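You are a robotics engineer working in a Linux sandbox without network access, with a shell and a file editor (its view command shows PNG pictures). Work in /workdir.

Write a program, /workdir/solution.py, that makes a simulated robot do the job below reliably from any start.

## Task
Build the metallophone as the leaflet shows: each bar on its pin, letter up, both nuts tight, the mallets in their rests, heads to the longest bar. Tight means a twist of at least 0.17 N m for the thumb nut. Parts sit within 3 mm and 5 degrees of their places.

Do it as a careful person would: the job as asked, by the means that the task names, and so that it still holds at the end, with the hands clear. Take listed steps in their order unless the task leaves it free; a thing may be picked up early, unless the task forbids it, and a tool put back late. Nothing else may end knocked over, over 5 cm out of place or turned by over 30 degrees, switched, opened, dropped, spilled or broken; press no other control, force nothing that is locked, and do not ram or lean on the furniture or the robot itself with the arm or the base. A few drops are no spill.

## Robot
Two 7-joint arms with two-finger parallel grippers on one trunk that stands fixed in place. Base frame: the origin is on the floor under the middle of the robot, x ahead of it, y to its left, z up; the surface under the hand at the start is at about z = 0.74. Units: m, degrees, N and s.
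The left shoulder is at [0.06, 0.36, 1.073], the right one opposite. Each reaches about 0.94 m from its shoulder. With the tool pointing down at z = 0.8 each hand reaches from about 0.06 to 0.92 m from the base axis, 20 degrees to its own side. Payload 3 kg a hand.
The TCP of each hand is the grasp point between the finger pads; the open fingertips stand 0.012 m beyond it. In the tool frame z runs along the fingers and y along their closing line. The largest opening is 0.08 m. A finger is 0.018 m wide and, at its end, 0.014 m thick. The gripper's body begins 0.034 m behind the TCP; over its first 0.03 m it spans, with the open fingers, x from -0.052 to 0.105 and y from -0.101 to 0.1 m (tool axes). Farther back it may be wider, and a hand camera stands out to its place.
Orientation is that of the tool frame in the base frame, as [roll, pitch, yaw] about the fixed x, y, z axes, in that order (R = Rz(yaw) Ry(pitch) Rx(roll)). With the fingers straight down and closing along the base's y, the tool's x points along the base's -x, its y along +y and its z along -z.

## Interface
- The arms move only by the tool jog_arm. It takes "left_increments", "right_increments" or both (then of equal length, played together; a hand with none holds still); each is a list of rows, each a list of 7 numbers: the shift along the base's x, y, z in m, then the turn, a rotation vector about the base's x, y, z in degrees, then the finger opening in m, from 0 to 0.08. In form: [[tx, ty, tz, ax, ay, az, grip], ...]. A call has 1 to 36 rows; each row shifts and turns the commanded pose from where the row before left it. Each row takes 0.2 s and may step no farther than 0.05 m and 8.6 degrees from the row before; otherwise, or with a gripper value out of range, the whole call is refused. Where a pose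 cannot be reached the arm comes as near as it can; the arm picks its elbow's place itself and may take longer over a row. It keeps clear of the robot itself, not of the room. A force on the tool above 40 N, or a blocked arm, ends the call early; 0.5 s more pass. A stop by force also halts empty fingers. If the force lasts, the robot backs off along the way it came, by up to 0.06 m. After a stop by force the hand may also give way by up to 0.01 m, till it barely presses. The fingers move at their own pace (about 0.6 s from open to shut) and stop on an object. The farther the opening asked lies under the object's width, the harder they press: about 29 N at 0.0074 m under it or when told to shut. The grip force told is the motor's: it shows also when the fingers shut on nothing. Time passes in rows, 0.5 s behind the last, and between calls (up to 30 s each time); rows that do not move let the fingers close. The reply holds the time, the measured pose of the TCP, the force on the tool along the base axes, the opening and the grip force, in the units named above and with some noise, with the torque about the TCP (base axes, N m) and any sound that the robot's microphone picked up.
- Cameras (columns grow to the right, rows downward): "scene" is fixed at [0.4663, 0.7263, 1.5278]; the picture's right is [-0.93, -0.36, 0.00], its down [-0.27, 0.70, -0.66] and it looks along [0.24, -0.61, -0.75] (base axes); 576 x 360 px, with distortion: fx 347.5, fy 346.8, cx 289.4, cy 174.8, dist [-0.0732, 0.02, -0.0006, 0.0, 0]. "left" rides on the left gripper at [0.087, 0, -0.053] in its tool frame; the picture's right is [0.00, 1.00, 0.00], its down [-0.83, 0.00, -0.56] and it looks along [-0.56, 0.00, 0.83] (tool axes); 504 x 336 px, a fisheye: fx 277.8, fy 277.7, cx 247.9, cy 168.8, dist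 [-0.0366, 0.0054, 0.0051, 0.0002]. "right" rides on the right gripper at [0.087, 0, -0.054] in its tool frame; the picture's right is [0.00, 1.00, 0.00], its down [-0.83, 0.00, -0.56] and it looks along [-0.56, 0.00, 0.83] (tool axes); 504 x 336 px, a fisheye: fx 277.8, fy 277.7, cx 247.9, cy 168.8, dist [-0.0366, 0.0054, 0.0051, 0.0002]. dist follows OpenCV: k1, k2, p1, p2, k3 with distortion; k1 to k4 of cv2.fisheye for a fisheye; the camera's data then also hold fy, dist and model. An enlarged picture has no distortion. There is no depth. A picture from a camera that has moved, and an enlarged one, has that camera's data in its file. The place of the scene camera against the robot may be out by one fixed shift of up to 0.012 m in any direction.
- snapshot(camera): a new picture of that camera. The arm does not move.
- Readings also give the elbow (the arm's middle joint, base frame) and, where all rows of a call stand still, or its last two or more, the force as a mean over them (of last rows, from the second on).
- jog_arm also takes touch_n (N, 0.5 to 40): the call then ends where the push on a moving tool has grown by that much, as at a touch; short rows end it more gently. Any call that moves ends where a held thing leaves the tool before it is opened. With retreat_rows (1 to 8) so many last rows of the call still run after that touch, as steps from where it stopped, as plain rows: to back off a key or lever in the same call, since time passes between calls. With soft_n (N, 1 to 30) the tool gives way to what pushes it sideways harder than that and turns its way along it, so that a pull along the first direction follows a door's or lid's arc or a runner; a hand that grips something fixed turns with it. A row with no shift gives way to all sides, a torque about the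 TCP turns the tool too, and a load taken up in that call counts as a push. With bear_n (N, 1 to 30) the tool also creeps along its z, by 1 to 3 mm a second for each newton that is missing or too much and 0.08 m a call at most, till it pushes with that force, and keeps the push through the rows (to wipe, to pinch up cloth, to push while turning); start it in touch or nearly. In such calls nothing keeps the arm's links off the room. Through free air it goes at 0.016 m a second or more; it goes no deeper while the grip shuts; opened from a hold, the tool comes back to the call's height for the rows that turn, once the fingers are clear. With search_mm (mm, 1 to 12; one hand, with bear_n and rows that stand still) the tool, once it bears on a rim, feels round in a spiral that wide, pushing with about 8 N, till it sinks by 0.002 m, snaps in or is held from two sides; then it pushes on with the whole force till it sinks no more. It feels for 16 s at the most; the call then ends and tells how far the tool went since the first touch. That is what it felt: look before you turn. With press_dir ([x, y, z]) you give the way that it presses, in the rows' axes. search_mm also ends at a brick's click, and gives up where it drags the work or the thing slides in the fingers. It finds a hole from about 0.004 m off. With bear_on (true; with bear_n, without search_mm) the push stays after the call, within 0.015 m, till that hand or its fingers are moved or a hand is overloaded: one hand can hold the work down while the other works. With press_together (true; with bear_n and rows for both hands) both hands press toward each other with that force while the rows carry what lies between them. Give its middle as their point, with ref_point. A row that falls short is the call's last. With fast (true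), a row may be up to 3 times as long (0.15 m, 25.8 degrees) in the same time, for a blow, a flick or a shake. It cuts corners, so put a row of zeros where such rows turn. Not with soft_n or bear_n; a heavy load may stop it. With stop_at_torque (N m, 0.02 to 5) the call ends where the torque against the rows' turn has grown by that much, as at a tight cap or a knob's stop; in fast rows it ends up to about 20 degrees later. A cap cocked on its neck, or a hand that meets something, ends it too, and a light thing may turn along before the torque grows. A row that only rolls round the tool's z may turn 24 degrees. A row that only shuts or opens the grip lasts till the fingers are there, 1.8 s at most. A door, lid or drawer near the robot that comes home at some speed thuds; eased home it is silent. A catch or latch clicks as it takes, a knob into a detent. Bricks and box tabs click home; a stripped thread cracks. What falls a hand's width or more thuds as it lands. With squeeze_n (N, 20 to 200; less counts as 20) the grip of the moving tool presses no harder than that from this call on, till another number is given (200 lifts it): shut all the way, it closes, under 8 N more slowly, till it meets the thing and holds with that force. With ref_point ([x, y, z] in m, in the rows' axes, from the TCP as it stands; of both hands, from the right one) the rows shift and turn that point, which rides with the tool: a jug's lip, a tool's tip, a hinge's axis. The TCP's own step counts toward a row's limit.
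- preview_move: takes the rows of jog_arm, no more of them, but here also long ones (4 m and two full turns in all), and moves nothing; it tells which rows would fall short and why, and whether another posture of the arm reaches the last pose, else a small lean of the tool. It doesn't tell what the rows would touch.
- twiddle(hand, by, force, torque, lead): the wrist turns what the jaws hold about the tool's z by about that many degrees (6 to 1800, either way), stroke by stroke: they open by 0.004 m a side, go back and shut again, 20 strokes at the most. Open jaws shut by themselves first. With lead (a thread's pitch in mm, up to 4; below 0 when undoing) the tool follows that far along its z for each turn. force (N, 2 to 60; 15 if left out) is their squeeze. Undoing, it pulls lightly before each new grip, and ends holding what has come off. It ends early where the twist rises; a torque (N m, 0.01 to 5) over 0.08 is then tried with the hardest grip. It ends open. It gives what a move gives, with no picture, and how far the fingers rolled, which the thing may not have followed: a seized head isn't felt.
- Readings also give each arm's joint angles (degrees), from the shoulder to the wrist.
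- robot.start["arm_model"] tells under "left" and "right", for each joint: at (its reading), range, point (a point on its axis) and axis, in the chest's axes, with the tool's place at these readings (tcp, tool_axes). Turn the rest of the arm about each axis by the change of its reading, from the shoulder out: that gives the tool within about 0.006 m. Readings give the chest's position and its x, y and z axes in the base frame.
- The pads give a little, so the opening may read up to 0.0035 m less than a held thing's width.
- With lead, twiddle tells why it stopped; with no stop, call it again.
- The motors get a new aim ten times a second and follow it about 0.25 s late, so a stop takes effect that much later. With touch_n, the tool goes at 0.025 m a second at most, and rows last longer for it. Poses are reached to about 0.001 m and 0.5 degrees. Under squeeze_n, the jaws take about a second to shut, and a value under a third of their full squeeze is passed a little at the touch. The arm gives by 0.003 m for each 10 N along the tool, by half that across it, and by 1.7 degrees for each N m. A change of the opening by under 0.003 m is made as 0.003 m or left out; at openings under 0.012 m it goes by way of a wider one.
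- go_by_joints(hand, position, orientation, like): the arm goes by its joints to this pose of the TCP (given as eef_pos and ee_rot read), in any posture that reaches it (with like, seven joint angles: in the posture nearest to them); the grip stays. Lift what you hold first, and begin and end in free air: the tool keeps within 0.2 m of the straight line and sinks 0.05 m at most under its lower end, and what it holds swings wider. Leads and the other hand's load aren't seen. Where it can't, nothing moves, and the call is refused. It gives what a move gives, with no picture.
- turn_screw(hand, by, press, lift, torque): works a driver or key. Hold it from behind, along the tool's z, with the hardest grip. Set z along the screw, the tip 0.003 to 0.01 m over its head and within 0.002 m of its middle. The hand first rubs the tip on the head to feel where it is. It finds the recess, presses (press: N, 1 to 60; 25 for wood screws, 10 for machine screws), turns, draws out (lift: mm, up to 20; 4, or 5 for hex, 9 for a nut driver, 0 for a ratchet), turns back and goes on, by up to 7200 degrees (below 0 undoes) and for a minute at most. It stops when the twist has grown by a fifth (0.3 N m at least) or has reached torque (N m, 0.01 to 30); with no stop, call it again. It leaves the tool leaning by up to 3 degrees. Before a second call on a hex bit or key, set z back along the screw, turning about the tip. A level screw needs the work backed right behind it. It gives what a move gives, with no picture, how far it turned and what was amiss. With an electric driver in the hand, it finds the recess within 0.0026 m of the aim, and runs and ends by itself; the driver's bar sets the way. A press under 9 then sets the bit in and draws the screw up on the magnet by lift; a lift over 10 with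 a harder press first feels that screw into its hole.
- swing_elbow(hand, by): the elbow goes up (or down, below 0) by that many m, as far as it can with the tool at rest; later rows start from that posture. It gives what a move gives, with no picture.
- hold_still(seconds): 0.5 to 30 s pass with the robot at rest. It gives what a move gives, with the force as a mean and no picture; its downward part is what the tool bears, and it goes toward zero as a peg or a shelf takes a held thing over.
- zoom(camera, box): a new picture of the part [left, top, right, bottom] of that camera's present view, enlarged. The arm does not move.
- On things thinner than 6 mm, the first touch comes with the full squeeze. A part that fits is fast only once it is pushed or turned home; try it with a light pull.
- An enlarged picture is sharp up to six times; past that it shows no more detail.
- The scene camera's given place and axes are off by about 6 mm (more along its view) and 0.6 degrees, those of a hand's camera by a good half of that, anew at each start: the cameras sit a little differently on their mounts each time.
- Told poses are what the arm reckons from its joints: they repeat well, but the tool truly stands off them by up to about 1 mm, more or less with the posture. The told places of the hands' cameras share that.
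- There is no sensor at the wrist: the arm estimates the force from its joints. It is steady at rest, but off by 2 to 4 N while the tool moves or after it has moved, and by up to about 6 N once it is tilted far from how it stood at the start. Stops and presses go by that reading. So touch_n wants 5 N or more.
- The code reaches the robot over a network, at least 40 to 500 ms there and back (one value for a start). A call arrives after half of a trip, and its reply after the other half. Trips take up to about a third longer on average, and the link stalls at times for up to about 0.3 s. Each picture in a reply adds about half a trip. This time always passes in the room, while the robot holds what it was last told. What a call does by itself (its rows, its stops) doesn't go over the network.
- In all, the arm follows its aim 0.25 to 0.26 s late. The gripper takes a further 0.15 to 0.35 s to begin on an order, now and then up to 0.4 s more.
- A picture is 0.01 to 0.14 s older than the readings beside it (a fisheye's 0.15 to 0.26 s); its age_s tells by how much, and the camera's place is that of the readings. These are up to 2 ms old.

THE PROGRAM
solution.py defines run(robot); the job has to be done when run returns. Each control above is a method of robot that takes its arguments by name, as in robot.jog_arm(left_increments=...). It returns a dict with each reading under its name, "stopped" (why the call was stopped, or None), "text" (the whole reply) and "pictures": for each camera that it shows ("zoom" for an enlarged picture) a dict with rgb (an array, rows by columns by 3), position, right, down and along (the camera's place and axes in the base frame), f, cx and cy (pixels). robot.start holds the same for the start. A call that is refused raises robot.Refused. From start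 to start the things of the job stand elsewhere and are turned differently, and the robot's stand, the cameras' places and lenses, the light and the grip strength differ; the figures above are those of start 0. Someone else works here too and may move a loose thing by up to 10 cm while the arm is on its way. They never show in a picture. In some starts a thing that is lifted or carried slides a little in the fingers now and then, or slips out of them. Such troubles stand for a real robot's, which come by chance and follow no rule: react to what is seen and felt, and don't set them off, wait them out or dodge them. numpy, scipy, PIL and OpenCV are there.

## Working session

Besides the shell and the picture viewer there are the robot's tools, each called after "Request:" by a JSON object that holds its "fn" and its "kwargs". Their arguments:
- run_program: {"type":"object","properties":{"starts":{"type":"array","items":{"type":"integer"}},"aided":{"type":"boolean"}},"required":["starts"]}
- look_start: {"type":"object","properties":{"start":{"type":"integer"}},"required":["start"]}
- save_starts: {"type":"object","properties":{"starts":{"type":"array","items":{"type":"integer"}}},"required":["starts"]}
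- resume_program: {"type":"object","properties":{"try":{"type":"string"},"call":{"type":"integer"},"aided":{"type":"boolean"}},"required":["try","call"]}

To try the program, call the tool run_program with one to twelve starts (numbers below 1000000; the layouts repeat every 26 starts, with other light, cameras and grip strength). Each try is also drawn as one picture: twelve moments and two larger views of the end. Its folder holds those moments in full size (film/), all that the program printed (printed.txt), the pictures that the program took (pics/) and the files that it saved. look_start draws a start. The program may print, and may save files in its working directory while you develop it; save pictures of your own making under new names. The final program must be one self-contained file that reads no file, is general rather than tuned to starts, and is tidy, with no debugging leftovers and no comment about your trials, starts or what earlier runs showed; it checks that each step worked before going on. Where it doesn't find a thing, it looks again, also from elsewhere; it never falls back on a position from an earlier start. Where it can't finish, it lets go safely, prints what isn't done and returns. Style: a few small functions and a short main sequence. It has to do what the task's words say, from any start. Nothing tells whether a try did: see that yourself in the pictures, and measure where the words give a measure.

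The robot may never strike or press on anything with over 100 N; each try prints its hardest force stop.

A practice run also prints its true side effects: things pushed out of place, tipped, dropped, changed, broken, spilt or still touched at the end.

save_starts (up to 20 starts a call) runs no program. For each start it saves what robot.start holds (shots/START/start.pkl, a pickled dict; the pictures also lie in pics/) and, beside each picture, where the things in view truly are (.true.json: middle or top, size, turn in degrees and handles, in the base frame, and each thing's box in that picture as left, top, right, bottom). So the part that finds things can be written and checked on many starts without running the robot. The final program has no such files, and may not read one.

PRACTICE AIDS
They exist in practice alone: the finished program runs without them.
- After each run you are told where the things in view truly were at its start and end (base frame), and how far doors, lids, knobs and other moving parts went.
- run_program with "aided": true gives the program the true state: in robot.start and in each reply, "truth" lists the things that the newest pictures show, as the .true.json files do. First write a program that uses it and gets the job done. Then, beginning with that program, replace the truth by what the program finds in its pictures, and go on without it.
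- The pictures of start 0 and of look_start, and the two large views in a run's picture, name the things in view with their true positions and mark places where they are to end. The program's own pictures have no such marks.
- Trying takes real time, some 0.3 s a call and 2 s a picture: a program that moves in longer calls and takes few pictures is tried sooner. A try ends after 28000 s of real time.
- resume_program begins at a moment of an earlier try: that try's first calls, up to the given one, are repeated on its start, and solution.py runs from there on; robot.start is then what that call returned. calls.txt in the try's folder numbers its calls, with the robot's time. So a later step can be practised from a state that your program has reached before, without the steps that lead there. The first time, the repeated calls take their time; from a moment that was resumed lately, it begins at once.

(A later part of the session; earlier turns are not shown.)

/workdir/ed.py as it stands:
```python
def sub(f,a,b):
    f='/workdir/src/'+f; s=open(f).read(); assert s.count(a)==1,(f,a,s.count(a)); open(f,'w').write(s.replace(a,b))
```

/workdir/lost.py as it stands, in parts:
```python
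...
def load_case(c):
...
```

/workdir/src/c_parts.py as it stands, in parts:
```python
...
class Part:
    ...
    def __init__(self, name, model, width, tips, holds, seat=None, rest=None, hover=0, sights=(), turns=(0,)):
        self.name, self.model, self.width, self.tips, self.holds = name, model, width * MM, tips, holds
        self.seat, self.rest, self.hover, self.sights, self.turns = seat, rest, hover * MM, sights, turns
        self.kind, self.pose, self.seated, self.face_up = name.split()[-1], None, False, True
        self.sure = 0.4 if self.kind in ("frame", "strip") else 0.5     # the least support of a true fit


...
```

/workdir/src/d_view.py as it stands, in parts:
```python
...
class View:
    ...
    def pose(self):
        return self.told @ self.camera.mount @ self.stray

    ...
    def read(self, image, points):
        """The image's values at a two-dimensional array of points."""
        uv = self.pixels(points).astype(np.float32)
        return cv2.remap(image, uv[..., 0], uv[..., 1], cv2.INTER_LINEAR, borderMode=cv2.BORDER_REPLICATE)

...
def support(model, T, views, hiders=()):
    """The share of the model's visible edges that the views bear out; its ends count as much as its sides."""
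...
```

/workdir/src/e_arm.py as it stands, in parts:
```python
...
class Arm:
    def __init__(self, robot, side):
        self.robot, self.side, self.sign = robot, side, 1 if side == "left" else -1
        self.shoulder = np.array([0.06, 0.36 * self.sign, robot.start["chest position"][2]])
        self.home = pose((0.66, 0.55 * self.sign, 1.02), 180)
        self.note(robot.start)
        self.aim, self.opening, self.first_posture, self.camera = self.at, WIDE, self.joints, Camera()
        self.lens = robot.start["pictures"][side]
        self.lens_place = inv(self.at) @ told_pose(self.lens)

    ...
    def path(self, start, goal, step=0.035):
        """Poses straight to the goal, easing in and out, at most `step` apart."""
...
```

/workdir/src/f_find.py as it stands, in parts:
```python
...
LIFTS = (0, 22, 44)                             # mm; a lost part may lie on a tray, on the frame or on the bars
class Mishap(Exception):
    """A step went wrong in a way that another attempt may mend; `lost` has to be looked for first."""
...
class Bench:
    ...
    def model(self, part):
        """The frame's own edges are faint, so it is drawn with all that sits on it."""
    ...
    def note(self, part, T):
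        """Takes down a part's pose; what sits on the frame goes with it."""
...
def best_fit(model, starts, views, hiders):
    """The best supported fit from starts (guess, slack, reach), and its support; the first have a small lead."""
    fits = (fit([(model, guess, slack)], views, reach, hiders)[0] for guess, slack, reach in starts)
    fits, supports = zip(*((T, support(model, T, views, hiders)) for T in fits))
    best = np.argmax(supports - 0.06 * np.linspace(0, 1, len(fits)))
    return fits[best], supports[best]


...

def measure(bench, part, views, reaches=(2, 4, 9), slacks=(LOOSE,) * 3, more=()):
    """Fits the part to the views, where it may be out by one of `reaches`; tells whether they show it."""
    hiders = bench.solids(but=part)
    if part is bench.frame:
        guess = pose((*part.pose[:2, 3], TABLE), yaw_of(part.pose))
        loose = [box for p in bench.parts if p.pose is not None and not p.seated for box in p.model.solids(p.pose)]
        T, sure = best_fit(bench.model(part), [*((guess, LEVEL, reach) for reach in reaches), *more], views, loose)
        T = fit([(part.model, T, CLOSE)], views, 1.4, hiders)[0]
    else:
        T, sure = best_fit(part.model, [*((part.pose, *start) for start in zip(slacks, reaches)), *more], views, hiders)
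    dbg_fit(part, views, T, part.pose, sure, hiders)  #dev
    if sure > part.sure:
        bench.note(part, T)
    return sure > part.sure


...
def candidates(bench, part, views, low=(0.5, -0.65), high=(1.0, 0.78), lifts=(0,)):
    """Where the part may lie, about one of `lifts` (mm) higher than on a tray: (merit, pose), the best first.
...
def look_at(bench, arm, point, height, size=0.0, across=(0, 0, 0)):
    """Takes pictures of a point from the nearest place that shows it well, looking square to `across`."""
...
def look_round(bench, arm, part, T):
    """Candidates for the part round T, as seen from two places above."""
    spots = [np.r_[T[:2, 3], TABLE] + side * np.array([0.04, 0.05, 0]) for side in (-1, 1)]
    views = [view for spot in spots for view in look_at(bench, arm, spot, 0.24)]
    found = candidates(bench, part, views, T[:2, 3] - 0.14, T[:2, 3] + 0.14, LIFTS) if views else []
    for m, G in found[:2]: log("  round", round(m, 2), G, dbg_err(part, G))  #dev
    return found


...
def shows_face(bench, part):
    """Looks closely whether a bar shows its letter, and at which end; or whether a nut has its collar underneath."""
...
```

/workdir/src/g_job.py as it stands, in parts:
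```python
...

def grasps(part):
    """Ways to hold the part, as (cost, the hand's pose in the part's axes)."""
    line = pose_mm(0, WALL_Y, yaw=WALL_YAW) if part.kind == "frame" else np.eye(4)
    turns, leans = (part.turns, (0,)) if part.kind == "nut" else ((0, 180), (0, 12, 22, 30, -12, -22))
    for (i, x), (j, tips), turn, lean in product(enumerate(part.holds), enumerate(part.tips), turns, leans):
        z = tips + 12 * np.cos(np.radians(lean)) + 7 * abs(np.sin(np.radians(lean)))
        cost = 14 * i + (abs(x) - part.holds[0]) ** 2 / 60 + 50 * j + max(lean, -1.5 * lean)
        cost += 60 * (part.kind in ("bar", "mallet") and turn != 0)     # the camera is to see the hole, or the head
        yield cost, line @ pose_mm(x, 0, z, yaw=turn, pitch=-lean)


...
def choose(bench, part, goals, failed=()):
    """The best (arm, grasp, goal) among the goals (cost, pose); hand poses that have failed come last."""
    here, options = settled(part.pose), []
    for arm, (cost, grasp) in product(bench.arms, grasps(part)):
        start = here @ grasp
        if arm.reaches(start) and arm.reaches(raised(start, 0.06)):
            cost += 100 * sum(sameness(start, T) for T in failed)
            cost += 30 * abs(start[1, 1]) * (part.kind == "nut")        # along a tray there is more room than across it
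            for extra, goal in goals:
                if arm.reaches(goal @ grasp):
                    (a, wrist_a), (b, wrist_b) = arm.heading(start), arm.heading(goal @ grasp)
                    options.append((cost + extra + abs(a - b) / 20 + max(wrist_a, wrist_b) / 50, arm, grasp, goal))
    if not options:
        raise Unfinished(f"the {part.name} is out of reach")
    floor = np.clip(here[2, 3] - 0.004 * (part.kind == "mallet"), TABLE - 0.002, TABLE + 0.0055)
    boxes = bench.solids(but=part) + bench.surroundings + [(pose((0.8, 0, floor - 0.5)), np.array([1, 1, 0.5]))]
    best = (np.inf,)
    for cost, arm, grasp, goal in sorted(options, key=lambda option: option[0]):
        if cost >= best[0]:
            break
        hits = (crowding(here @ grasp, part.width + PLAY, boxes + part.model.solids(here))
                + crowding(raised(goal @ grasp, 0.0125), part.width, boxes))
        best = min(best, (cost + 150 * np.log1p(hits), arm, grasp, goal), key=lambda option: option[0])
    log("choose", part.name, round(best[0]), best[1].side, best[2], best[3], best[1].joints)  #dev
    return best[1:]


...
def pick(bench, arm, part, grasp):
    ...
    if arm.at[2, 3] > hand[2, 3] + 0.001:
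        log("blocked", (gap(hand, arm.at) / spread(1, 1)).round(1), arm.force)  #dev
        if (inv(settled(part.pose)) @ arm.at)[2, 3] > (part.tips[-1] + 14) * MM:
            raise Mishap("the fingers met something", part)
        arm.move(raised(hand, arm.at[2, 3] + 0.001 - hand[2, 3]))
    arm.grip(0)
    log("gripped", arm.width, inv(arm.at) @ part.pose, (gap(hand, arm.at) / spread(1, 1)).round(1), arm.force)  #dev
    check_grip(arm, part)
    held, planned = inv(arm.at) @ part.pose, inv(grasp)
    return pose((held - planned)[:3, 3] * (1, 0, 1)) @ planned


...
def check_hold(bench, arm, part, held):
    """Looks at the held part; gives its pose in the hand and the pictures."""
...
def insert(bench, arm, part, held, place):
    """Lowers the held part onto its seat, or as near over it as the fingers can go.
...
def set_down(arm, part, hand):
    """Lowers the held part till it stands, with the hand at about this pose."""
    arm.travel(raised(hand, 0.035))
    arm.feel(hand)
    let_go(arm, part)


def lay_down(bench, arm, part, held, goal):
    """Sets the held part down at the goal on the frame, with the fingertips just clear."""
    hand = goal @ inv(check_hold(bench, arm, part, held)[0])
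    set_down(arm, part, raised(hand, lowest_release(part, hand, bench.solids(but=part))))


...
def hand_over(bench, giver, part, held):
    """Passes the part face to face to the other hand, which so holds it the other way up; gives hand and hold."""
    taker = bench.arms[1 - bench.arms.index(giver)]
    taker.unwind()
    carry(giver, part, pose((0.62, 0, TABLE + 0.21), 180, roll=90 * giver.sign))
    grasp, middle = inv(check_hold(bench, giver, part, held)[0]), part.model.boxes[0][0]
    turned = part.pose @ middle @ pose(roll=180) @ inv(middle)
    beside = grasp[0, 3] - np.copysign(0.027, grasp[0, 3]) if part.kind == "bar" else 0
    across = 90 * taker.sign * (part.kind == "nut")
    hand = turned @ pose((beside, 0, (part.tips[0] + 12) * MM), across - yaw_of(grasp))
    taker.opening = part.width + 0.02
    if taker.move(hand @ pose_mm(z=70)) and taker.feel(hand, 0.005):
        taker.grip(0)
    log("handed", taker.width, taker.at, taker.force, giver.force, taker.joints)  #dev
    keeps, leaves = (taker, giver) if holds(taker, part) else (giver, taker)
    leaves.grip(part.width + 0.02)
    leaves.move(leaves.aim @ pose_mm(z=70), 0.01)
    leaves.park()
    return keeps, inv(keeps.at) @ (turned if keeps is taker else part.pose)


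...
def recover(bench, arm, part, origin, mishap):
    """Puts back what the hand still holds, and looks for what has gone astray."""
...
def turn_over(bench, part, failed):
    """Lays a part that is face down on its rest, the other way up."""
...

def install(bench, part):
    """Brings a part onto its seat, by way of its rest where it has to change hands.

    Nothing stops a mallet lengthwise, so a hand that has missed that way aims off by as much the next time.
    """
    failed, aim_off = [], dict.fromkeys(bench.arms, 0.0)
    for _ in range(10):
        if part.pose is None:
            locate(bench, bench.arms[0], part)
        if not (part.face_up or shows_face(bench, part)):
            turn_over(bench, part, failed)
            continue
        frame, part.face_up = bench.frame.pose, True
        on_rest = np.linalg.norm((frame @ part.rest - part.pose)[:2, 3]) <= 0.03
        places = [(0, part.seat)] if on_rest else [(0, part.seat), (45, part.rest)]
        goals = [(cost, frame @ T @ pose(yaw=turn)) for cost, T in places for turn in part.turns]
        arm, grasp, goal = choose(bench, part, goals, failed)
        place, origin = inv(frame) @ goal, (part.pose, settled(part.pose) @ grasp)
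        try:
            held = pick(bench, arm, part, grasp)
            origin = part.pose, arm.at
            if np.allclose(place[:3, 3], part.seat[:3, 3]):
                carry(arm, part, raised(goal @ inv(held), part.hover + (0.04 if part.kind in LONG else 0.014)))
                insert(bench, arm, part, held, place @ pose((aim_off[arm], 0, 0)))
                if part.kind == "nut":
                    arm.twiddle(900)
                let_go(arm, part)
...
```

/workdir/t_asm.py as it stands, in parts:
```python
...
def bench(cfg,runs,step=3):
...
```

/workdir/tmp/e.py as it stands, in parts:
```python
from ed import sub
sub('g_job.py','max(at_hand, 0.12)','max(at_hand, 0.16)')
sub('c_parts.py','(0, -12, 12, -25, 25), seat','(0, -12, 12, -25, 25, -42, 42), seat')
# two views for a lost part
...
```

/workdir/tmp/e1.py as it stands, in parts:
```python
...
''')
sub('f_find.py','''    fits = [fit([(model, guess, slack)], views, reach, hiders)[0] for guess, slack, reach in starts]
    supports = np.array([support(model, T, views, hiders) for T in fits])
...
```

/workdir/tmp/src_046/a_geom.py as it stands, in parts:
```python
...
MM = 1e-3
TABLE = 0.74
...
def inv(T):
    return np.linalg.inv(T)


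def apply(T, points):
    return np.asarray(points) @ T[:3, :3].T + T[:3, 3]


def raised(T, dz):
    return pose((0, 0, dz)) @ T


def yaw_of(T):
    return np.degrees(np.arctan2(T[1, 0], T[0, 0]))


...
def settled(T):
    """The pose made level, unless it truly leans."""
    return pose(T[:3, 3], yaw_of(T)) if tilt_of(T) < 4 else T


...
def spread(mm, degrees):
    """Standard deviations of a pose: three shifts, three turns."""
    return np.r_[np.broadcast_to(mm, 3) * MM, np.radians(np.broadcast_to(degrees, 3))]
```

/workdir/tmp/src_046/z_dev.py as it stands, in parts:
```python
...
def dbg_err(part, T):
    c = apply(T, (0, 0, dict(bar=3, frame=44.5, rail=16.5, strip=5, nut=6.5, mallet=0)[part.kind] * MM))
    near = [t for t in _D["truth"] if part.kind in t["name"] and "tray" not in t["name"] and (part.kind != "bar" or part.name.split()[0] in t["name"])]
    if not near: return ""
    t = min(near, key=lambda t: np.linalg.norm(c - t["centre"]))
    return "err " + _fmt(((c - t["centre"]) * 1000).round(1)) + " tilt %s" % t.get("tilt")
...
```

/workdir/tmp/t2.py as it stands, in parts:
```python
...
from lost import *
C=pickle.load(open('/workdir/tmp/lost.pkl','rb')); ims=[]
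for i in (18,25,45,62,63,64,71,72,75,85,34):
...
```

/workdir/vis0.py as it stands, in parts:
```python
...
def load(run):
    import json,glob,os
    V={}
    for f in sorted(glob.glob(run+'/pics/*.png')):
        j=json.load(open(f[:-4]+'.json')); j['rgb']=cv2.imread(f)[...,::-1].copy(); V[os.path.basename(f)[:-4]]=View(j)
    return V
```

View /workdir/tmp/m.png

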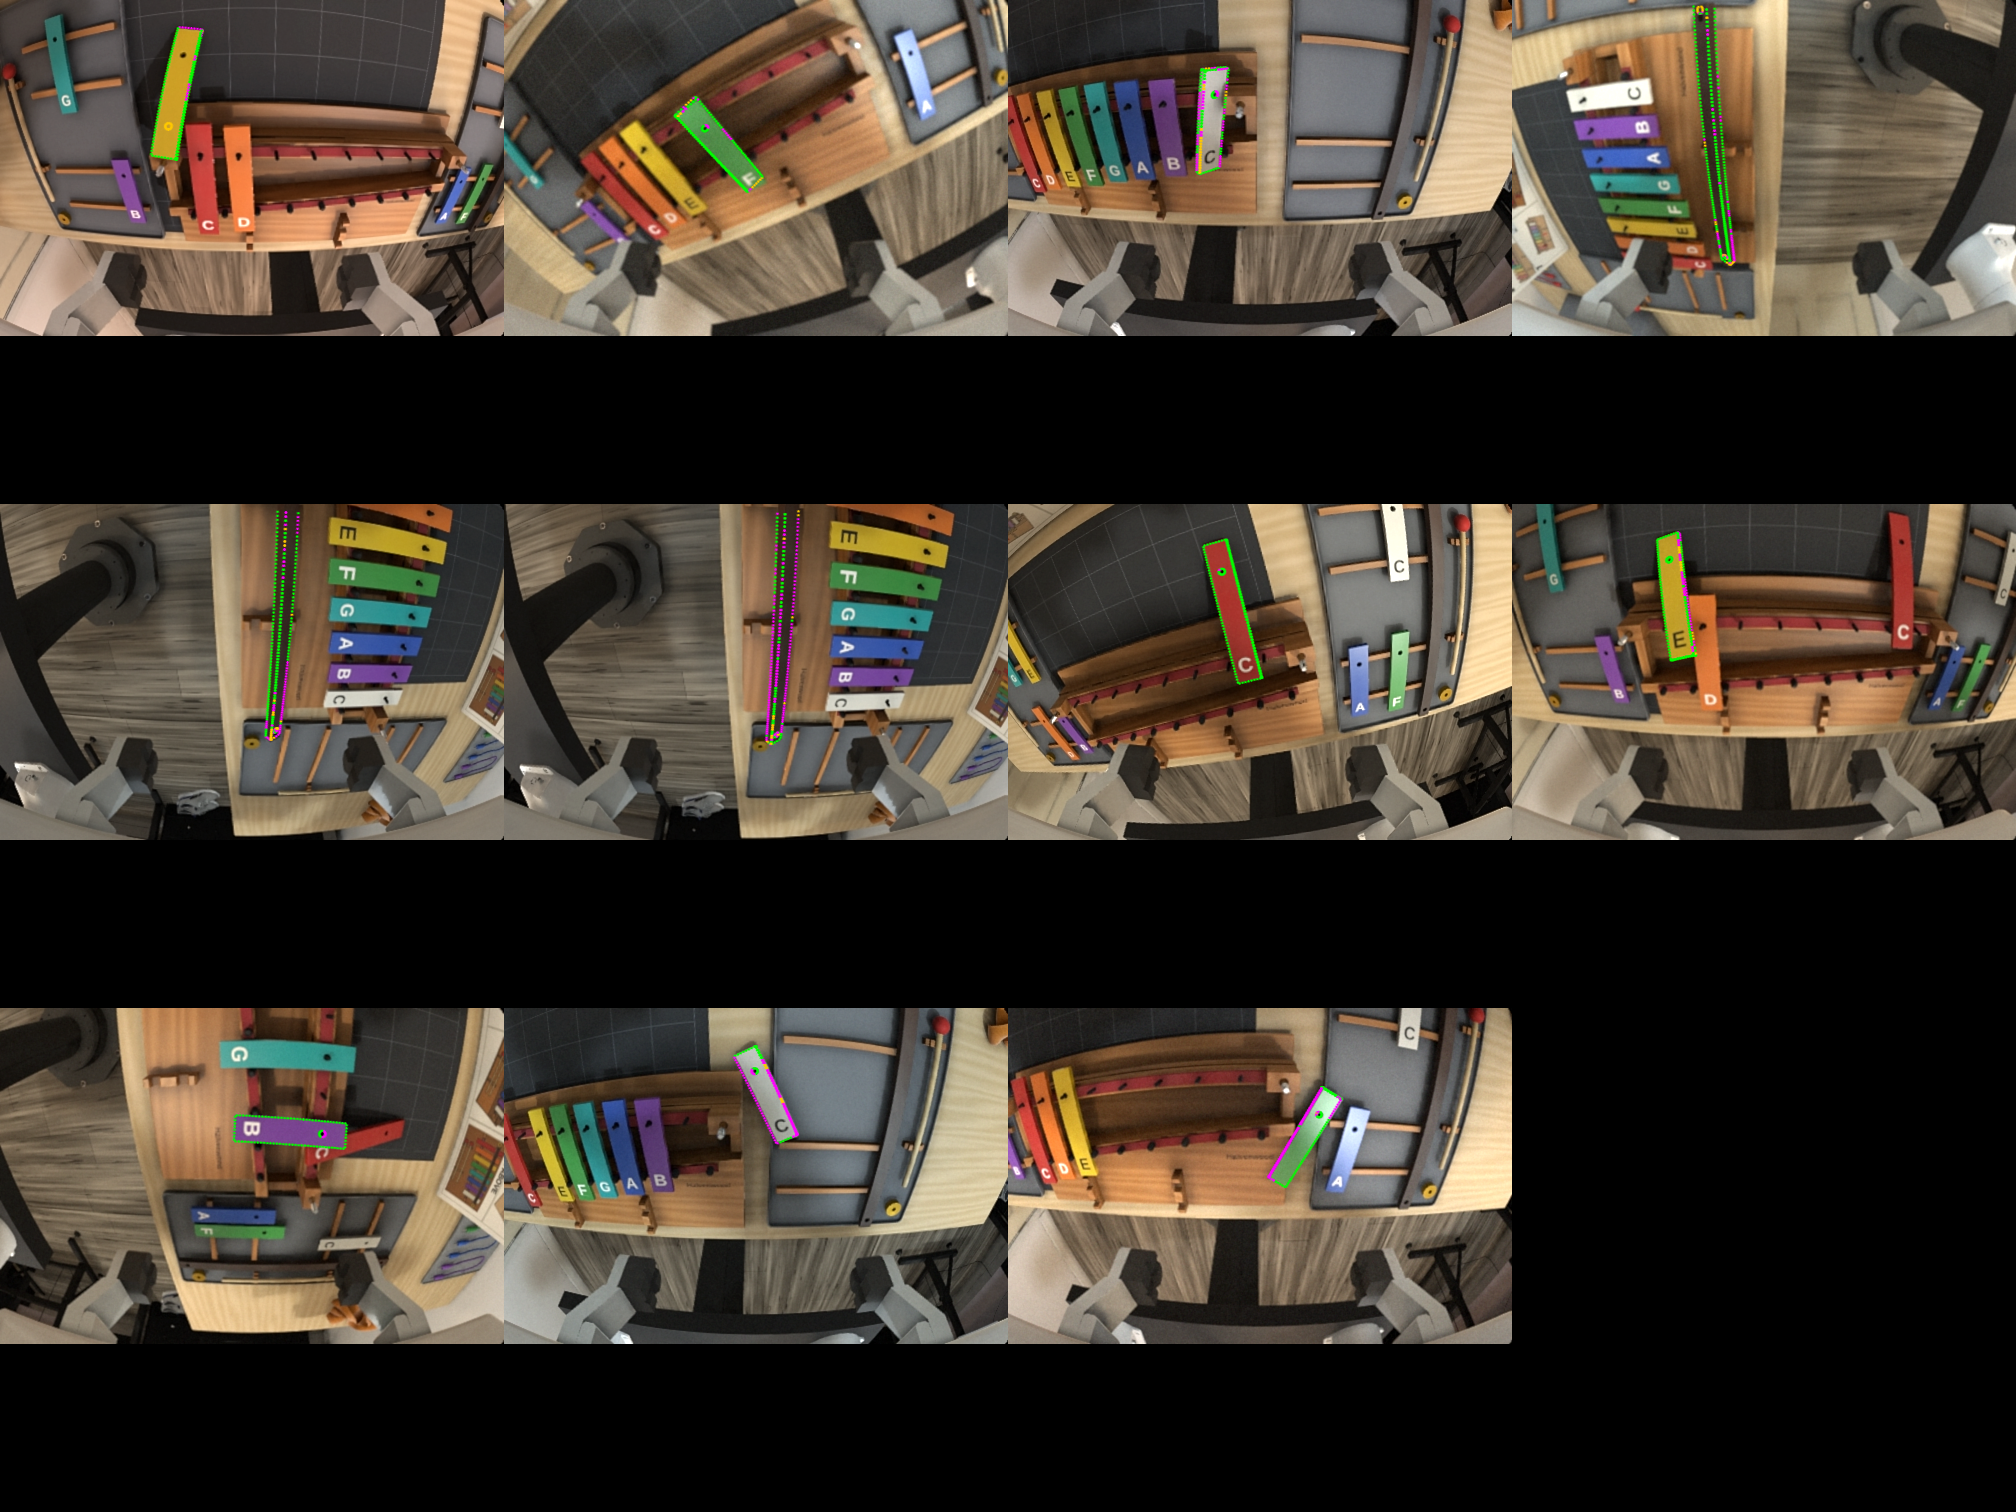

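```bash
cd /workdir && python3 - <<'E'
import sys; sys.path.insert(0,'/workdir')
from lost import *
C=pickle.load(open('/workdir/tmp/lost.pkl','rb'))
for i in (18,25,45,62,63,64,71,72,75,85,34):
    c=C[i]; b,p,V=load_case(c); print(i,[((v.eye-c['centre'])*1000).round() for v in V],round(np.linalg.norm(V[0].eye-V[1].eye)*1000),[os.path.basename(f) for f in c['pics']])
B=[np.linalg.norm(np.subtract(*[json.load(open(f[:-4]+'.json'))['position'] for f in c['pics']])) for c in C]
print(np.percentile(B,[0,10,25,50,75,100]).round(3))
E
```

```text
18 [array([ 77., -72., 254.]), array([ 43., 185., 254.])] 259 ['360_left.png', '362_left.png']
25 [array([107., -91., 242.]), array([  -2., -104.,  242.])] 109 ['324_right.png', '326_right.png']
45 [array([109., -43., 237.]), array([110., -79., 237.])] 36 ['509_right.png', '511_right.png']
62 [array([ -52., -179.,  265.]), array([ 29., -78., 265.])] 129 ['540_right.png', '542_right.png']
63 [array([-37., 108., 264.]), array([ 43., 207., 264.])] 128 ['703_left.png', '705_left.png']
64 [array([-34., 108., 264.]), array([ 46., 208., 264.])] 128 ['854_left.png', '856_left.png']
71 [array([ 92., -49., 265.]), array([-61., -43., 265.])] 152 ['172_right.png', '175_right.png']
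72 [array([ 80., -87., 261.]), array([ 80., 154., 261.])] 241 ['443_left.png', '445_left.png']
75 [array([-40., 112., 240.]), array([ 40., 212., 240.])] 128 ['995_left.png', '997_left.png']
85 [array([ 87.,  17., 280.]), array([ 51., -38., 280.])] 65 ['829_right.png', '831_right.png']
34 [array([141.,  54., 281.]), array([144.,  19., 282.])] 35 ['316_right.png', '318_right.png']
[0.035 0.115 0.128 0.128 0.129 0.278]
```

```bash
cd /workdir && python3 - <<'E'
from ed import sub
sub('f_find.py','''def measure(bench, part, views,''','''def leanings(part, T):
    """Starts for the fit of a part that has fallen near T: it may lie level, lean along its length or be rolled."""
    middle = pose(apply(T, part.middle[:3, 3]), yaw_of(T))
    pitch, roll = min(25, 3.2 / np.ptp(part.model.rows[:, 0])), 35 * (part.kind != "mallet")
    leans = [pose(pitch=p, roll=r) for p, r in ((0, 0), (pitch, 0), (-pitch, 0), (0, roll), (0, -roll))]
    slack = spread(15, (15 if roll else 0.1, 15, 15))
    return [(raised(middle @ lean, lift * MM) @ inv(part.middle), slack, 14) for lean in leans for lift in (0, 15)]


def measure(bench, part, views,''')
sub('f_find.py','''    """Candidates for the part round T, as seen from two places above."""
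    spots = [np.r_[T[:2, 3], TABLE] + side * np.array([0.04, 0.05, 0]) for side in (-1, 1)]
    views = [view for spot in spots for view in look_at(bench, arm, spot, 0.24)]
    found = candidates(bench, part, views, T[:2, 3] - 0.14, T[:2, 3] + 0.14, LIFTS) if views else []
    for m, G in found[:2]: log("  round", round(m, 2), G, dbg_err(part, G))  #dev
    return found
''','''    """Candidates for the part round T, level or leaning, as seen from three places above."""
    spots = [apply(pose((*T[:2, 3], TABLE), way), (0.07, 0, 0)) for way in (50, 170, 290)]
    views = [view for spot in spots for view in look_at(bench, arm, spot, 0.24)]
    found = candidates(bench, part, views, T[:2, 3] - 0.14, T[:2, 3] + 0.14, LIFTS)[:2] if views else []
    if part is not bench.frame:
        for merit, level in list(found):
            leaning, sure = best_fit(part.model, leanings(part, level), views, ())
            found.append((merit + sure - support(part.model, level, views), leaning))
    for m, G in found: log("  round", round(m, 2), G, dbg_err(part, G))  #dev
    return found
''')
sub('c_parts.py','''        self.kind, self.pose, self.seated, self.face_up = name.split()[-1], None, False, True
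''','''        self.kind, self.pose, self.seated, self.face_up = name.split()[-1], None, False, True
        self.middle = model.boxes[0][0]
''')
sub('g_job.py','''    grasp, middle = inv(check_hold(bench, giver, part, held)[0]), part.model.boxes[0][0]
    turned = part.pose @ middle @ pose(roll=180) @ inv(middle)
''','''    grasp = inv(check_hold(bench, giver, part, held)[0])
    turned = part.pose @ part.middle @ pose(roll=180) @ inv(part.middle)
''')
sub('g_job.py','''def grasps(part):''','''def roll_of(part):
    """How far a long part is rolled about its length, where that is too far for the hand to follow."""
    roll = np.degrees(np.arctan2(part.pose[2, 1], part.pose[2, 2]))
    return roll if abs(roll) > 12 and part.kind != "nut" else 0


def stance(part):
    """The pose that the fingers go by; that of a rolled part is level across, at the height of its lower edge."""
    roll = roll_of(part)
    T = part.pose @ part.middle @ pose(roll=-roll) @ inv(part.middle)
    return settled(raised(T, -part.width / 2 * abs(np.sin(np.radians(roll)))))


def grasps(part):''')
s=open('/workdir/src/g_job.py').read(); print(s.count('settled(part.pose)'))
open('/workdir/src/g_job.py','w').write(s.replace('settled(part.pose)','stance(part)'))
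sub('g_job.py','''def lay_down(bench, arm, part, held, goal):
    """Sets the held part down at the goal on the frame, with the fingertips just clear."""
    hand = goal @ inv(check_hold(bench, arm, part, held)[0])
    set_down(''','''def lay_down(bench, arm, part, held, goal):
    """Sets the held part down at the goal on the frame, with the fingertips just clear; a rolled one tips flat there."""
    hand = goal @ inv(held if roll_of(part) else check_hold(bench, arm, part, held)[0])
    set_down(''')
sub('g_job.py','''        if not (part.face_up or shows_face(bench, part)):
            turn_over(bench, part, failed)
            continue
        frame, part.face_up = bench.frame.pose, True
        on_rest = np.linalg.norm((frame @ part.rest - part.pose)[:2, 3]) <= 0.03
        places = [(0, part.seat)] if on_rest else [(0, part.seat), (45, part.rest)]
        goals = [(cost, frame @ T @ pose(yaw=turn)) for cost, T in places for turn in part.turns]
        arm, grasp, goal = choose(bench, part, goals, failed)
        place, origin = inv(frame) @ goal, (part.pose, stance(part) @ grasp)
''','''        if not (part.face_up or roll_of(part)):
            part.face_up = shows_face(bench, part)
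        if not (part.face_up or roll_of(part)):
            turn_over(bench, part, failed)
            continue
        arm, grasp, goal = choose(bench, part, goals_of(bench, part), failed)
        place, origin = inv(bench.frame.pose) @ goal, (part.pose, stance(part) @ grasp)
''')
sub('g_job.py','''def install(bench, part):''','''def goals_of(bench, part):
    """Where the part may go next, as (cost, pose): to its seat, or to its rest to change hands or to be laid flat."""
    seat, rest = bench.frame.pose @ part.seat, bench.frame.pose @ part.rest
    if roll_of(part):
        return [(0, rest @ pose(yaw=turn)) for turn in (0, 180)]
    places = [(0, seat)] if np.linalg.norm((rest - part.pose)[:2, 3]) <= 0.03 else [(0, seat), (45, rest)]
    return [(cost, T @ pose(yaw=turn)) for cost, T in places for turn in part.turns]


def install(bench, part):''')
sub('g_job.py','''    """Brings a part onto its seat, by way of its rest where it has to change hands.
''','''    """Brings a part onto its seat, face up.
''')
E
grep -n "stance\|roll_of" src/g_job.py; sed -n '/^def install/,/^def stands/p' src/g_job.py
```

```text
8
29:def roll_of(part):
35:def stance(part):
37:    roll = roll_of(part)
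60:    here, options = stance(part), []
96:    expected = stance(part)
99:        hand = stance(part) @ grasp
110:    hand = stance(part) @ grasp
115:        if (inv(stance(part)) @ arm.at)[2, 3] > (part.tips[-1] + 14) * MM:
241:    hand = goal @ inv(held if roll_of(part) else check_hold(bench, arm, part, held)[0])
332:    arm, grasp, _ = choose(bench, part, [(0, stance(part))], failed)
333:    origin = part.pose, stance(part) @ grasp
353:    if roll_of(part):
368:        if not (part.face_up or roll_of(part)):
370:        if not (part.face_up or roll_of(part)):
374:        place, origin = inv(bench.frame.pose) @ goal, (part.pose, stance(part) @ grasp)
def install(bench, part):
    """Brings a part onto its seat, face up.

    Nothing stops a mallet lengthwise, so a hand that has missed that way aims off by as much the next time.
    """
    failed, aim_off = [], dict.fromkeys(bench.arms, 0.0)
    for _ in range(10):
        if part.pose is None:
            locate(bench, bench.arms[0], part)
        if not (part.face_up or roll_of(part)):
            part.face_up = shows_face(bench, part)
        if not (part.face_up or roll_of(part)):
            turn_over(bench, part, failed)
            continue
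        arm, grasp, goal = choose(bench, part, goals_of(bench, part), failed)
        place, origin = inv(bench.frame.pose) @ goal, (part.pose, stance(part) @ grasp)
        try:
            held = pick(bench, arm, part, grasp)
            origin = part.pose, arm.at
            if np.allclose(place[:3, 3], part.seat[:3, 3]):
                carry(arm, part, raised(goal @ inv(held), part.hover + (0.04 if part.kind in LONG else 0.014)))
                insert(bench, arm, part, held, place @ pose((aim_off[arm], 0, 0)))
                if part.kind == "nut":
                    arm.twiddle(900)
                let_go(arm, part)
            else:
                carry(arm, part, raised(goal @ inv(held), 0.035))
                lay_down(bench, arm, part, held, goal)
            part.pose = bench.frame.pose @ place
            inspect(bench, arm, part)
            if in_place(bench, part):
                return
            if part.kind == "mallet":
                aim_off[arm] -= 0.7 * np.clip(gap(bench.frame.pose @ part.seat, part.pose)[0], -3 * MM, 3 * MM)
        except Mishap as mishap:
            failed.append(origin[1])
            recover(bench, arm, part, origin, mishap)
    raise Unfinished(f"the {part.name} isn't in its place")


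def stands_twist(arm, nut):
```

```bash
cd /workdir && python3 - <<'E'
from ed import sub
sub('f_find.py','''    if part is not bench.frame:
        for merit, level in list(found):''','''    if part.kind not in ("frame", "nut"):
        for merit, level in list(found):''')
sub('f_find.py','''    pitch, roll = min(25, 3.2 / np.ptp(part.model.rows[:, 0])), 35 * (part.kind != "mallet")
''','''    pitch, roll = np.degrees(0.055 / np.ptp(part.model.rows[:, 0])), 35 * (part.kind != "mallet")
''')
sub('f_find.py','''"""Starts for the fit of a part that has fallen near T: it may lie level, lean along its length or be rolled."""''','''"""Starts for the fit of a long part that has fallen near T: it may lie level, lean on the frame or be rolled."""''')
sub('g_job.py','''    expected = stance(part)
''','''    expected = part.pose
''')
sub('g_job.py','''    held, planned = inv(arm.at) @ part.pose, inv(grasp)''','''    held, planned = inv(arm.at) @ stance(part), inv(grasp)''')
sub('g_job.py','''def lay_down(bench, arm, part, held, goal):
    """Sets the held part down at the goal on the frame, with the fingertips just clear; a rolled one tips flat there."""
    hand = goal @ inv(held if roll_of(part) else check_hold(bench, arm, part, held)[0])
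    set_down(''','''def lay_down(bench, arm, part, hand):
    """Sets the held part down on the frame, with the fingertips just clear; a rolled one tips flat between them."""
    set_down(''')
sub('g_job.py','''        lay_down(bench, arm, part, held, goal)
        part.pose = goal''','''        lay_down(bench, arm, part, goal @ inv(check_hold(bench, arm, part, held)[0]))
        part.pose = goal''')
sub('g_job.py','''                lay_down(bench, arm, part, held, goal)
''','''                held = held if roll_of(part) else check_hold(bench, arm, part, held)[0]
                lay_down(bench, arm, part, goal @ inv(held))
''')
E
cat tmp/ex_flip.py; cat > tmp/ex_lost.py <<'E'
_restore = dbg_restore
def run(robot):
    bench = _restore(robot, RESUME)
    for arm in bench.arms:
        arm.note(robot.start); arm.aim = arm.at; arm.opening = 0 if arm.width < 0.002 else arm.width
    arm = [a for a in bench.arms if a.opening == 0][0]
    part = [p for p in bench.parts if p.name == NAME and not p.seated][0]
    try:
        recover(bench, arm, part, None, Mishap("resumed", part)); _install(bench, part); log("INSTALLED")
    except Unfinished as e: log("FAILED", e)
    log("END real", round(time.time() - _D["t0"]))
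E
cat > lost.sh <<'E'
# usage: sh lost.sh RUN_startN CALL "part name"
cd /workdir; ck=$(grep CHECKPOINT runs/$1/log.txt | awk -v n=$2 '$1<n{c=$1} END{print c}'); sh res.sh $1 $ck tmp/ex_lost.py; echo "NAME='$3'" >> solution.py
E
grep -h DROPPED runs/046_start6/log.txt runs/046_start14/log.txt runs/046_start24/log.txt runs/046_start3/log.txt | cut -c1-50 | tr '\n' ';'; sh lost.sh 046_start6 140 "red bar"
```

```text
_rest0 = dbg_restore
def dbg_restore(robot, path):
    b = _rest0(robot, path)
    for a in b.arms: a.note(robot.start); a.aim = a.at
    p = b.bars[5]; a = b.arms[1]
    a.move(raised(a.aim, 0.04), 0.01); locate(b, a, p)
    return b
def fit_all(bench, parts):
    install(bench, parts[5]); raise Unfinished("dev stop")
89 t194 DROPPED pin rail [749.6 103.6 877.4|0.1 0.;140 t309 DROPPED red bar [783.7 -84.0 869.9|-0.0 -;393 t856 DROPPED yellow bar [739.6 75.2 869.7|-0.1;507 t1101 DROPPED green bar [676.3 -217.8 869.9|-0;1240 t2699 DROPPED thumb nut [618.4 364.1 869.6|0.;1303 t2847 DROPPED thumb nut [604.1 -390.6 869.9|0;1365 t3003 DROPPED mallet [767.8 367.1 870.2|0.0 -;1422 t3104 DROPPED mallet [746.5 -335.7 869.8|0.1 ;85 t191 DROPPED pin rail [752.3 96.6 880.2|-0.3 0.;202 t439 DROPPED red bar [788.7 -145.7 869.9|0.2 -;315 t623 DROPPED yellow bar [776.2 216.4 870.1|-0.;490 t976 DROPPED purple bar [678.2 287.2 870.0|0.2;699 t1423 DROPPED thumb nut [591.8 -325.0 853.1|-0;796 t1661 DROPPED mallet [736.2 -273.7 870.6|0.1 0;89 t208 DROPPED pin rail [747.4 313.5 872.3|-0.0 0;206 t473 DROPPED orange bar [671.8 335.7 869.7|0.1;350 t740 DROPPED blue bar [654.9 -227.9 870.4|0.1 ;407 t869 DROPPED purple bar [677.7 240.3 870.2|0.1;458 t970 DROPPED white bar [722.9 -107.7 870.3|0.1;683 t1508 DROPPED thumb nut [639.9 378.4 869.7|-0.;894 t1947 DROPPED mallet [751.8 376.9 870.3|-0.0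 0;955 t2062 DROPPED mallet [754.6 -327.6 870.5|0.1 1;89 t191 DROPPED pin rail [748.4 412.9 872.5|0.1 0.;211 t407 DROPPED orange bar [604.1 395.5 870.2|0.2;319 t560 DROPPED teal bar [844.2 398.8 870.1|0.0 -;370 t652 DROPPED blue bar [665.5 -114.2 869.7|-0.1;488 t880 DROPPED keeper strip [601.6 133.2 869.9|0;811 t1553 DROPPED thumb nut [607.8 527.7 853.0|0.1;903 t1796 DROPPED mallet [750.1 475.8 870.1|0.0 -0;1850 t2989 DROPPED mallet [778.3 -278.1 870.2|-0.2;
```

Request:
{"fn": "resume_program", "kwargs": {"try": "046_start6", "call": 140, "aided": true}}

```text
start 6: the program ran to its end; ended at 441 s after 65 calls; force stops 0; side effects: none; picture: runs/051_start6/film.png
truly, at the start (base frame, m): metallophone frame middle [0.769, -0.058, 0.784], turned -174.0 degrees; pin rail middle [0.765, 0.338, 0.77], turned 0.0 degrees; keeper strip middle [0.753, -0.367, 0.759], turned -1.0 degrees; red tone bar middle [0.847, -0.258, 0.757], turned -91.0 degrees; orange tone bar middle [0.673, 0.285, 0.757], turned -90.0 degrees; yellow tone bar middle [0.858, 0.227, 0.757], turned -90.0 degrees; green tone bar middle [0.661, -0.313, 0.757], turned -91.0 degrees; teal tone bar middle [0.858, 0.285, 0.757], turned -90.0 degrees; blue tone bar middle [0.662, -0.255, 0.757], turned -91.0 degrees; purple tone bar middle [0.673, 0.227, 0.757], turned -90.0 degrees; white tone bar middle [0.846, -0.316, 0.757], turned -91.0 degrees; mallet middle [0.765, 0.383, 0.758], turned 180.0 degrees; mallet middle [0.752, -0.413, 0.758], turned 179.0 degrees; thumb nut middle [0.608, 0.381, 0.751], turned 180.0 degrees; thumb nut middle [0.595, -0.408, 0.751], turned 179.0 degrees; keeper tray middle [0.753, -0.332, 0.749], turned -91.0 degrees
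truly, at the end (base frame, m): metallophone frame middle [0.68, -0.013, 0.784], turned -90.0 degrees; pin rail middle [0.752, -0.014, 0.79], turned -90.0 degrees; keeper strip middle [0.753, -0.367, 0.759], turned -1.0 degrees; red tone bar middle [0.71, 0.119, 0.791], turned -90.0 degrees; orange tone bar middle [0.673, 0.285, 0.757], turned -90.0 degrees; yellow tone bar middle [0.858, 0.227, 0.757], turned -90.0 degrees; green tone bar middle [0.661, -0.313, 0.757], turned -91.0 degrees; teal tone bar middle [0.858, 0.285, 0.757], turned -90.0 degrees; blue tone bar middle [0.662, -0.255, 0.757], turned -91.0 degrees; purple tone bar middle [0.673, 0.227, 0.757], turned -90.0 degrees; white tone bar middle [0.846, -0.316, 0.757], turned -91.0 degrees; mallet middle [0.765, 0.383, 0.758], turned 180.0 degrees; mallet middle [0.752, -0.413, 0.758], turned 179.0 degrees; thumb nut middle [0.608, 0.381, 0.751], turned 180.0 degrees; thumb nut middle [0.595, -0.408, 0.751], turned 179.0 degrees; pin rail tray middle [0.765, 0.303, 0.749], turned -90.0 degrees
```

```bash
cd /workdir && cat > last.sh <<'E'
d=$(ls -d /workdir/runs/* | tail -1); echo $d; grep -vE "fit#[0-9]+ (frame|pin rail 0.[6-9])|letter| held |CHECKP" $d/log.txt | sed -E 's/ t[0-9]+ +/ /; s/ d \([^)]*\)//; s/\] \[[^|]*\]$/]/; s/the force on the tool changed by as much as was asked.*/touch/; s/jog_arm stopped in //; s/-0\.0/0/g; s/\.0 / /g' | cut -c1-150 | head -${1:-45}
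E
sh last.sh; sh lost.sh 046_start14 315 "yellow bar"
```

```text
/workdir/runs/051_start6
126 MISHAP red bar resumed
133 round 0.72 [789.6 -124.5 768.7|5.1 9.3 -1.3] err (-14 2.2 -0.4) tilt 23
133 round 0.7 [793.1 -125.4 773.9|5.1 16.9 -0.4] err (-10.1 1.3 4.7) tilt 23
133 round 0.96 [801.3 -123.9 767.1|13.9 22.9 0.4] err (-1.5 2.4 -2.2) tilt 23
133 round 0.95 [801.4 -123.9 767.0|13.9 22.9 0.4] err (-1.5 2.4 -2.3) tilt 23
133 recognise red bar 0.96 [801.3 -123.9 767.1|13.9 22.9 0.4] err (-1.5 2.4 -2.2) tilt 23
133 choose red bar 24 right [0 0 12.7|0 -22 0.0] [602.1 -138.7 749.3|0 0 -0.1]
137 fit#16 red bar 0.93 [801.6 -124.3 769.8|7.5 23.3 0.4] err (-1.2 2.3 0.5) tilt 23
140 fit#17 red bar 0.96 [801.5 -124.7 769.8|5.4 23 0.4] err (-1.4 2 0.5) tilt 23
143 gripped 0.024 [-5.1 0 -12.2|0 21.9 0.4] (0.4 -0.1 0.4 0 0.1 -0.4) (-0.8 1.5 0.5)
149 fit#18 red bar 0.98 [602.6 -137.8 783.6|0 0.2 0.2] err (-1.4 1.2 -0.4) tilt 5
157 fit#20 red bar 0.86 [602.9 -134.9 751.1|0.2 0.2 0.6] err (-1.1 1.1 0.1) tilt 0
157 offset red bar (-107.08 -256.21 -37.19 0.24 0.21 0.51)
161 fit#22 red bar 0.98 [604.2 -136.3 750.0|0.5 0.1 0.6] err (0.3 -0.4 -1) tilt 0
161 face red bar (21.54 1.13)
161 choose red bar 64 right [0 0 14.7|0 -12 0.0] [711.1 119.9 787.7|0 0 0.2]
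166 fit#23 red bar 0.99 [602.3 -134.9 750.7|0.5 0.4 0.6] err (-1.7 1.1 -0.3) tilt 0
169 fit#24 red bar 0.99 [602.2 -135 750.8|0.5 0.3 0.6] err (-1.8 1 -0.2) tilt 0
172 gripped 0.0238 [-2.9 0.4 -14.6|0.6 12.2 0.0] (-0.1 -0.3 0.3 -0.1 0.1 -0) (-1.5 -0.2 1.5)
178 fit#25 red bar 0.98 [711.5 120.4 823.0|-0.1 0.3 0.0] err (-1.5 1.4 1) tilt 0
178 align 2.85 (2.79 0.11 35.56 02 0.22 -0.32)
181 fit#28 red bar 1 [708.3 120.2 807.1|0 0.3 0.5] err (-1.7 1.2 0.1) tilt 0
181 align 0.5 (-0.47 -0.27 19.61 0.08 0.22 0.12)
185 fit#31 red bar 0.99 [708.8 120.6 788.4|-0.1 0.4 0.4] err (-1.2 1.6 0.4) tilt 0
185 lowered 0 (0.04 0.09 0.87 01 0.32 0.02) (-1.2 1.3 2.6)
191 fit#33 red bar 0.95 [708.6 120.9 787.9|0.1 -0.3 0.2] err (-1.5 1.9 -0.1) tilt 0
191 offset red bar (-0.75 0.45 0.27 0.05 -0.29 02)
191 INSTALLED
191 END real 153
```

Request:
{"fn": "resume_program", "kwargs": {"try": "046_start14", "call": 315, "aided": true}}

```text
start 14: the program ran to its end; ended at 781 s after 76 calls; force stops 0; side effects: none; picture: runs/052_start14/film.png
truly, at the start (base frame, m): metallophone frame middle [0.781, 0.071, 0.784], turned -91.0 degrees; pin rail middle [0.765, 0.438, 0.77], turned 0.0 degrees; keeper strip middle [0.749, -0.284, 0.759], turned -1.0 degrees; red tone bar middle [0.842, -0.173, 0.757], turned -91.0 degrees; orange tone bar middle [0.673, 0.385, 0.757], turned -90.0 degrees; yellow tone bar middle [0.858, 0.327, 0.757], turned -90.0 degrees; green tone bar middle [0.657, -0.23, 0.757], turned -91.0 degrees; teal tone bar middle [0.858, 0.385, 0.757], turned -90.0 degrees; blue tone bar middle [0.657, -0.172, 0.757], turned -91.0 degrees; purple tone bar middle [0.673, 0.327, 0.757], turned -90.0 degrees; white tone bar middle [0.842, -0.231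, 0.757], turned -91.0 degrees; mallet middle [0.765, 0.483, 0.758], turned 180.0 degrees; mallet middle [0.748, -0.329, 0.758], turned 179.0 degrees; thumb nut middle [0.608, 0.481, 0.751], turned 180.0 degrees; thumb nut middle [0.591, -0.325, 0.751], turned 179.0 degrees; keeper tray middle [0.749, -0.249, 0.749], turned -91.0 degrees
truly, at the end (base frame, m): metallophone frame middle [0.682, 0.078, 0.784], turned -90.0 degrees; pin rail middle [0.753, 0.079, 0.79], turned -90.0 degrees; keeper strip middle [0.748, -0.284, 0.759], turned -1.0 degrees; red tone bar middle [0.712, 0.213, 0.791], turned -90.0 degrees; orange tone bar middle [0.713, 0.172, 0.791], turned -87.0 degrees; yellow tone bar middle [0.716, 0.136, 0.791], turned -89.0 degrees; green tone bar middle [0.656, -0.23, 0.757], turned -91.0 degrees; teal tone bar middle [0.858, 0.385, 0.757], turned -90.0 degrees; blue tone bar middle [0.657, -0.172, 0.757], turned -91.0 degrees; purple tone bar middle [0.673, 0.327, 0.757], turned -90.0 degrees; white tone bar middle [0.841, -0.231, 0.757], turned -91.0 degrees; mallet middle [0.765, 0.483, 0.758], turned 180.0 degrees; mallet middle [0.748, -0.329, 0.758], turned 179.0 degrees; thumb nut middle [0.608, 0.481, 0.751], turned 180.0 degrees; thumb nut middle [0.591, -0.325, 0.751], turned 179.0 degrees; pin rail tray middle [0.765, 0.403, 0.749], turned -90.0 degrees
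```

```bash
cd /workdir && sh last.sh 36; sh lost.sh 046_start24 458 "white bar"
```

```text
/workdir/runs/052_start14
302 MISHAP yellow bar resumed
309 round 0.7 [807.8 230.1 759.1|-2.2 -3.6 179.4] err (-9.1 -5 -14.9) tilt 149
309 round 0.56 [767.3 241 792.3|-2.2 3.8 -2.5] err (-49.5 6.1 18.3) tilt 149
309 round 1.04 [815.4 235.1 773.1|1.4 -31.7 169.2] err (0 -0.2 -1.4) tilt 149
309 round 0.61 [781 242.3 798.6|15.2 30.4 -9.8] err (-34.7 6.3 24.1) tilt 149
309 recognise yellow bar 1.04 [815.4 235.1 773.1|1.4 -31.7 169.2] err (0 -0.2 -1.4) tilt 149
312 fit#60 yellow bar 0.78 [815 234.2 772.5|0.2 -31.4 169.5] err (-0.5 -1.1 -2) tilt 149
312 face yellow bar (0.26 0.3)
312 choose yellow bar 33 left [0 0 12.9|0 -30 0.0] [815 234.2 772.5|-0.2 31.4 -10.5]
316 fit#61 yellow bar 0.91 [815.1 234.9 774.5|0 31.9 -10.4] err (-0.3 -0.4 0.1) tilt 149
319 fit#62 yellow bar 0.95 [814.9 234.7 774.6|-0.1 31.5 -10.4] err (-0.5 -0.6 0.2) tilt 149
322 gripped 0.0243 [-6.5 -0.4 -11.0|-0.1 29.8 0.1] (0.1 0.4 -0.2 0.1 0.2 -0.1) (-0.3 0.9 0.5)
323 DETOUR [821.6 233.7 870.0|0 1.7 -10.4] [620 0 950.0|90 0 180.0]
330 fit#63 yellow bar 0.83 [626.4 -12.7 949.1|90.1 0.1 -150.4] err (-0.1 -0.1 -0.9) tilt 90
333 handed 0.0243 [606.5 -30.2 949.5|-89.8 -0.1 -150.6] (0.4 -3 1.8) (-0.4 -3.9 0) [-18.4 53.4 39.2 92.6 53.4 83.6 -40.6]
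340 fit#64 yellow bar 0.85 [605.5 -46.6 784.9|-0.2 0.3 -179.4] err (1.5 0.4 0.9) tilt 0
349 fit#66 yellow bar 0.94 [602.9 -46.7 750.2|0.2 -0.3 -179.5] err (-1.1 0.3 -0.8) tilt 0
349 face yellow bar (18.87 0.34)
349 choose yellow bar 61 left [0 0 13.5|0 0 0.0] [714.7 135.9 787.8|0 0 0.6]
353 fit#67 yellow bar 0.88 [603.1 -46.5 750.0|0.3 -0.1 -179.5] err (-0.9 0.6 -1) tilt 0
356 fit#68 yellow bar 0.94 [603.1 -46.3 750.1|0.3 0 -179.5] err (-0.9 0.7 -0.9) tilt 0
359 gripped 0.0239 [0 -0.2 -13.9|0 0.3 0.1] (-0.1 0.2 0.4 0.3 -0.3 -0.1) (1.2 -0.1 0.8)
365 fit#69 yellow bar 0.99 [714 136 818.1|-0.1 0 0.8] err (-1 0 -0.9) tilt 0
365 align 1.19 (-0.99 0.49 31.12 0.42 -0.16 03)
368 fit#72 yellow bar 1 [714.8 135.5 807.2|-0.4 0.6 0.9] err (-1.2 -0.5 -0.8) tilt 1
368 align 0.63 (-0.66 -0.12 19.6 0.11 0.44 0.16)
372 fit#75 yellow bar 1 [715.2 135.4 790.2|-0.5 -0.1 0.8] err (-0.9 -0.6 -0.8) tilt 1
372 lowered 2.5 (-0.21 06 2.55 0.02 -0.3 0.14) (-2.1 1.2 1.2)
378 fit#77 yellow bar 0.86 [715.4 135.3 787.4|0 -0.5 0.9] err (-0.6 -0.7 -0.6) tilt 0
378 offset yellow bar (-0.35 0.85 -0.22 0.03 -0.49 0.35)
378 INSTALLED
378 END real 267
```

Request:
{"fn": "resume_program", "kwargs": {"try": "046_start24", "call": 458, "aided": true}}

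```text
start 24: the program ran to its end; ended at 1180 s after 94 calls; force stops 0; side effects: none; picture: runs/053_start24/film.png
truly, at the start (base frame, m): metallophone frame middle [0.774, -0.041, 0.784], turned -180.0 degrees; pin rail middle [0.765, 0.388, 0.77], turned 0.0 degrees; keeper strip middle [0.748, -0.338, 0.759], turned 1.0 degrees; red tone bar middle [0.839, -0.225, 0.757], turned -89.0 degrees; orange tone bar middle [0.672, 0.335, 0.757], turned -90.0 degrees; yellow tone bar middle [0.857, 0.277, 0.757], turned -90.0 degrees; green tone bar middle [0.655, -0.286, 0.757], turned -89.0 degrees; teal tone bar middle [0.857, 0.335, 0.757], turned -90.0 degrees; blue tone bar middle [0.654, -0.228, 0.757], turned -89.0 degrees; purple tone bar middle [0.672, 0.277, 0.757], turned -90.0 degrees; white tone bar middle [0.84, -0.283, 0.757], turned -89.0 degrees; mallet middle [0.765, 0.434, 0.758], turned 180.0 degrees; mallet middle [0.749, -0.383, 0.758], turned -179.0 degrees; thumb nut middle [0.608, 0.431, 0.751], turned -180.0 degrees; thumb nut middle [0.592, -0.383, 0.751], turned -179.0 degrees; keeper tray middle [0.748, -0.303, 0.749], turned -89.0 degrees
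truly, at the end (base frame, m): metallophone frame middle [0.68, 0.025, 0.784], turned -90.0 degrees; pin rail middle [0.752, 0.025, 0.79], turned -90.0 degrees; keeper strip middle [0.748, -0.338, 0.759], turned 1.0 degrees; red tone bar middle [0.71, 0.158, 0.791], turned -90.0 degrees; orange tone bar middle [0.713, 0.122, 0.791], turned -91.0 degrees; yellow tone bar middle [0.715, 0.081, 0.791], turned -90.0 degrees; green tone bar middle [0.715, 0.043, 0.791], turned -90.0 degrees; teal tone bar middle [0.719, 0.006, 0.791], turned -90.0 degrees; blue tone bar middle [0.72, -0.032, 0.791], turned -90.0 degrees; purple tone bar middle [0.722, -0.07, 0.791], turned -89.0 degrees; white tone bar middle [0.732, -0.116, 0.801], turned -177.0 degrees; mallet middle [0.765, 0.434, 0.758], turned 180.0 degrees; mallet middle [0.749, -0.383, 0.758], turned -179.0 degrees; thumb nut middle [0.608, 0.431, 0.751], turned 180.0 degrees; thumb nut middle [0.592, -0.383, 0.751], turned -179.0 degrees; keeper tray middle [0.748, -0.303, 0.749], turned -89.0 degrees
```

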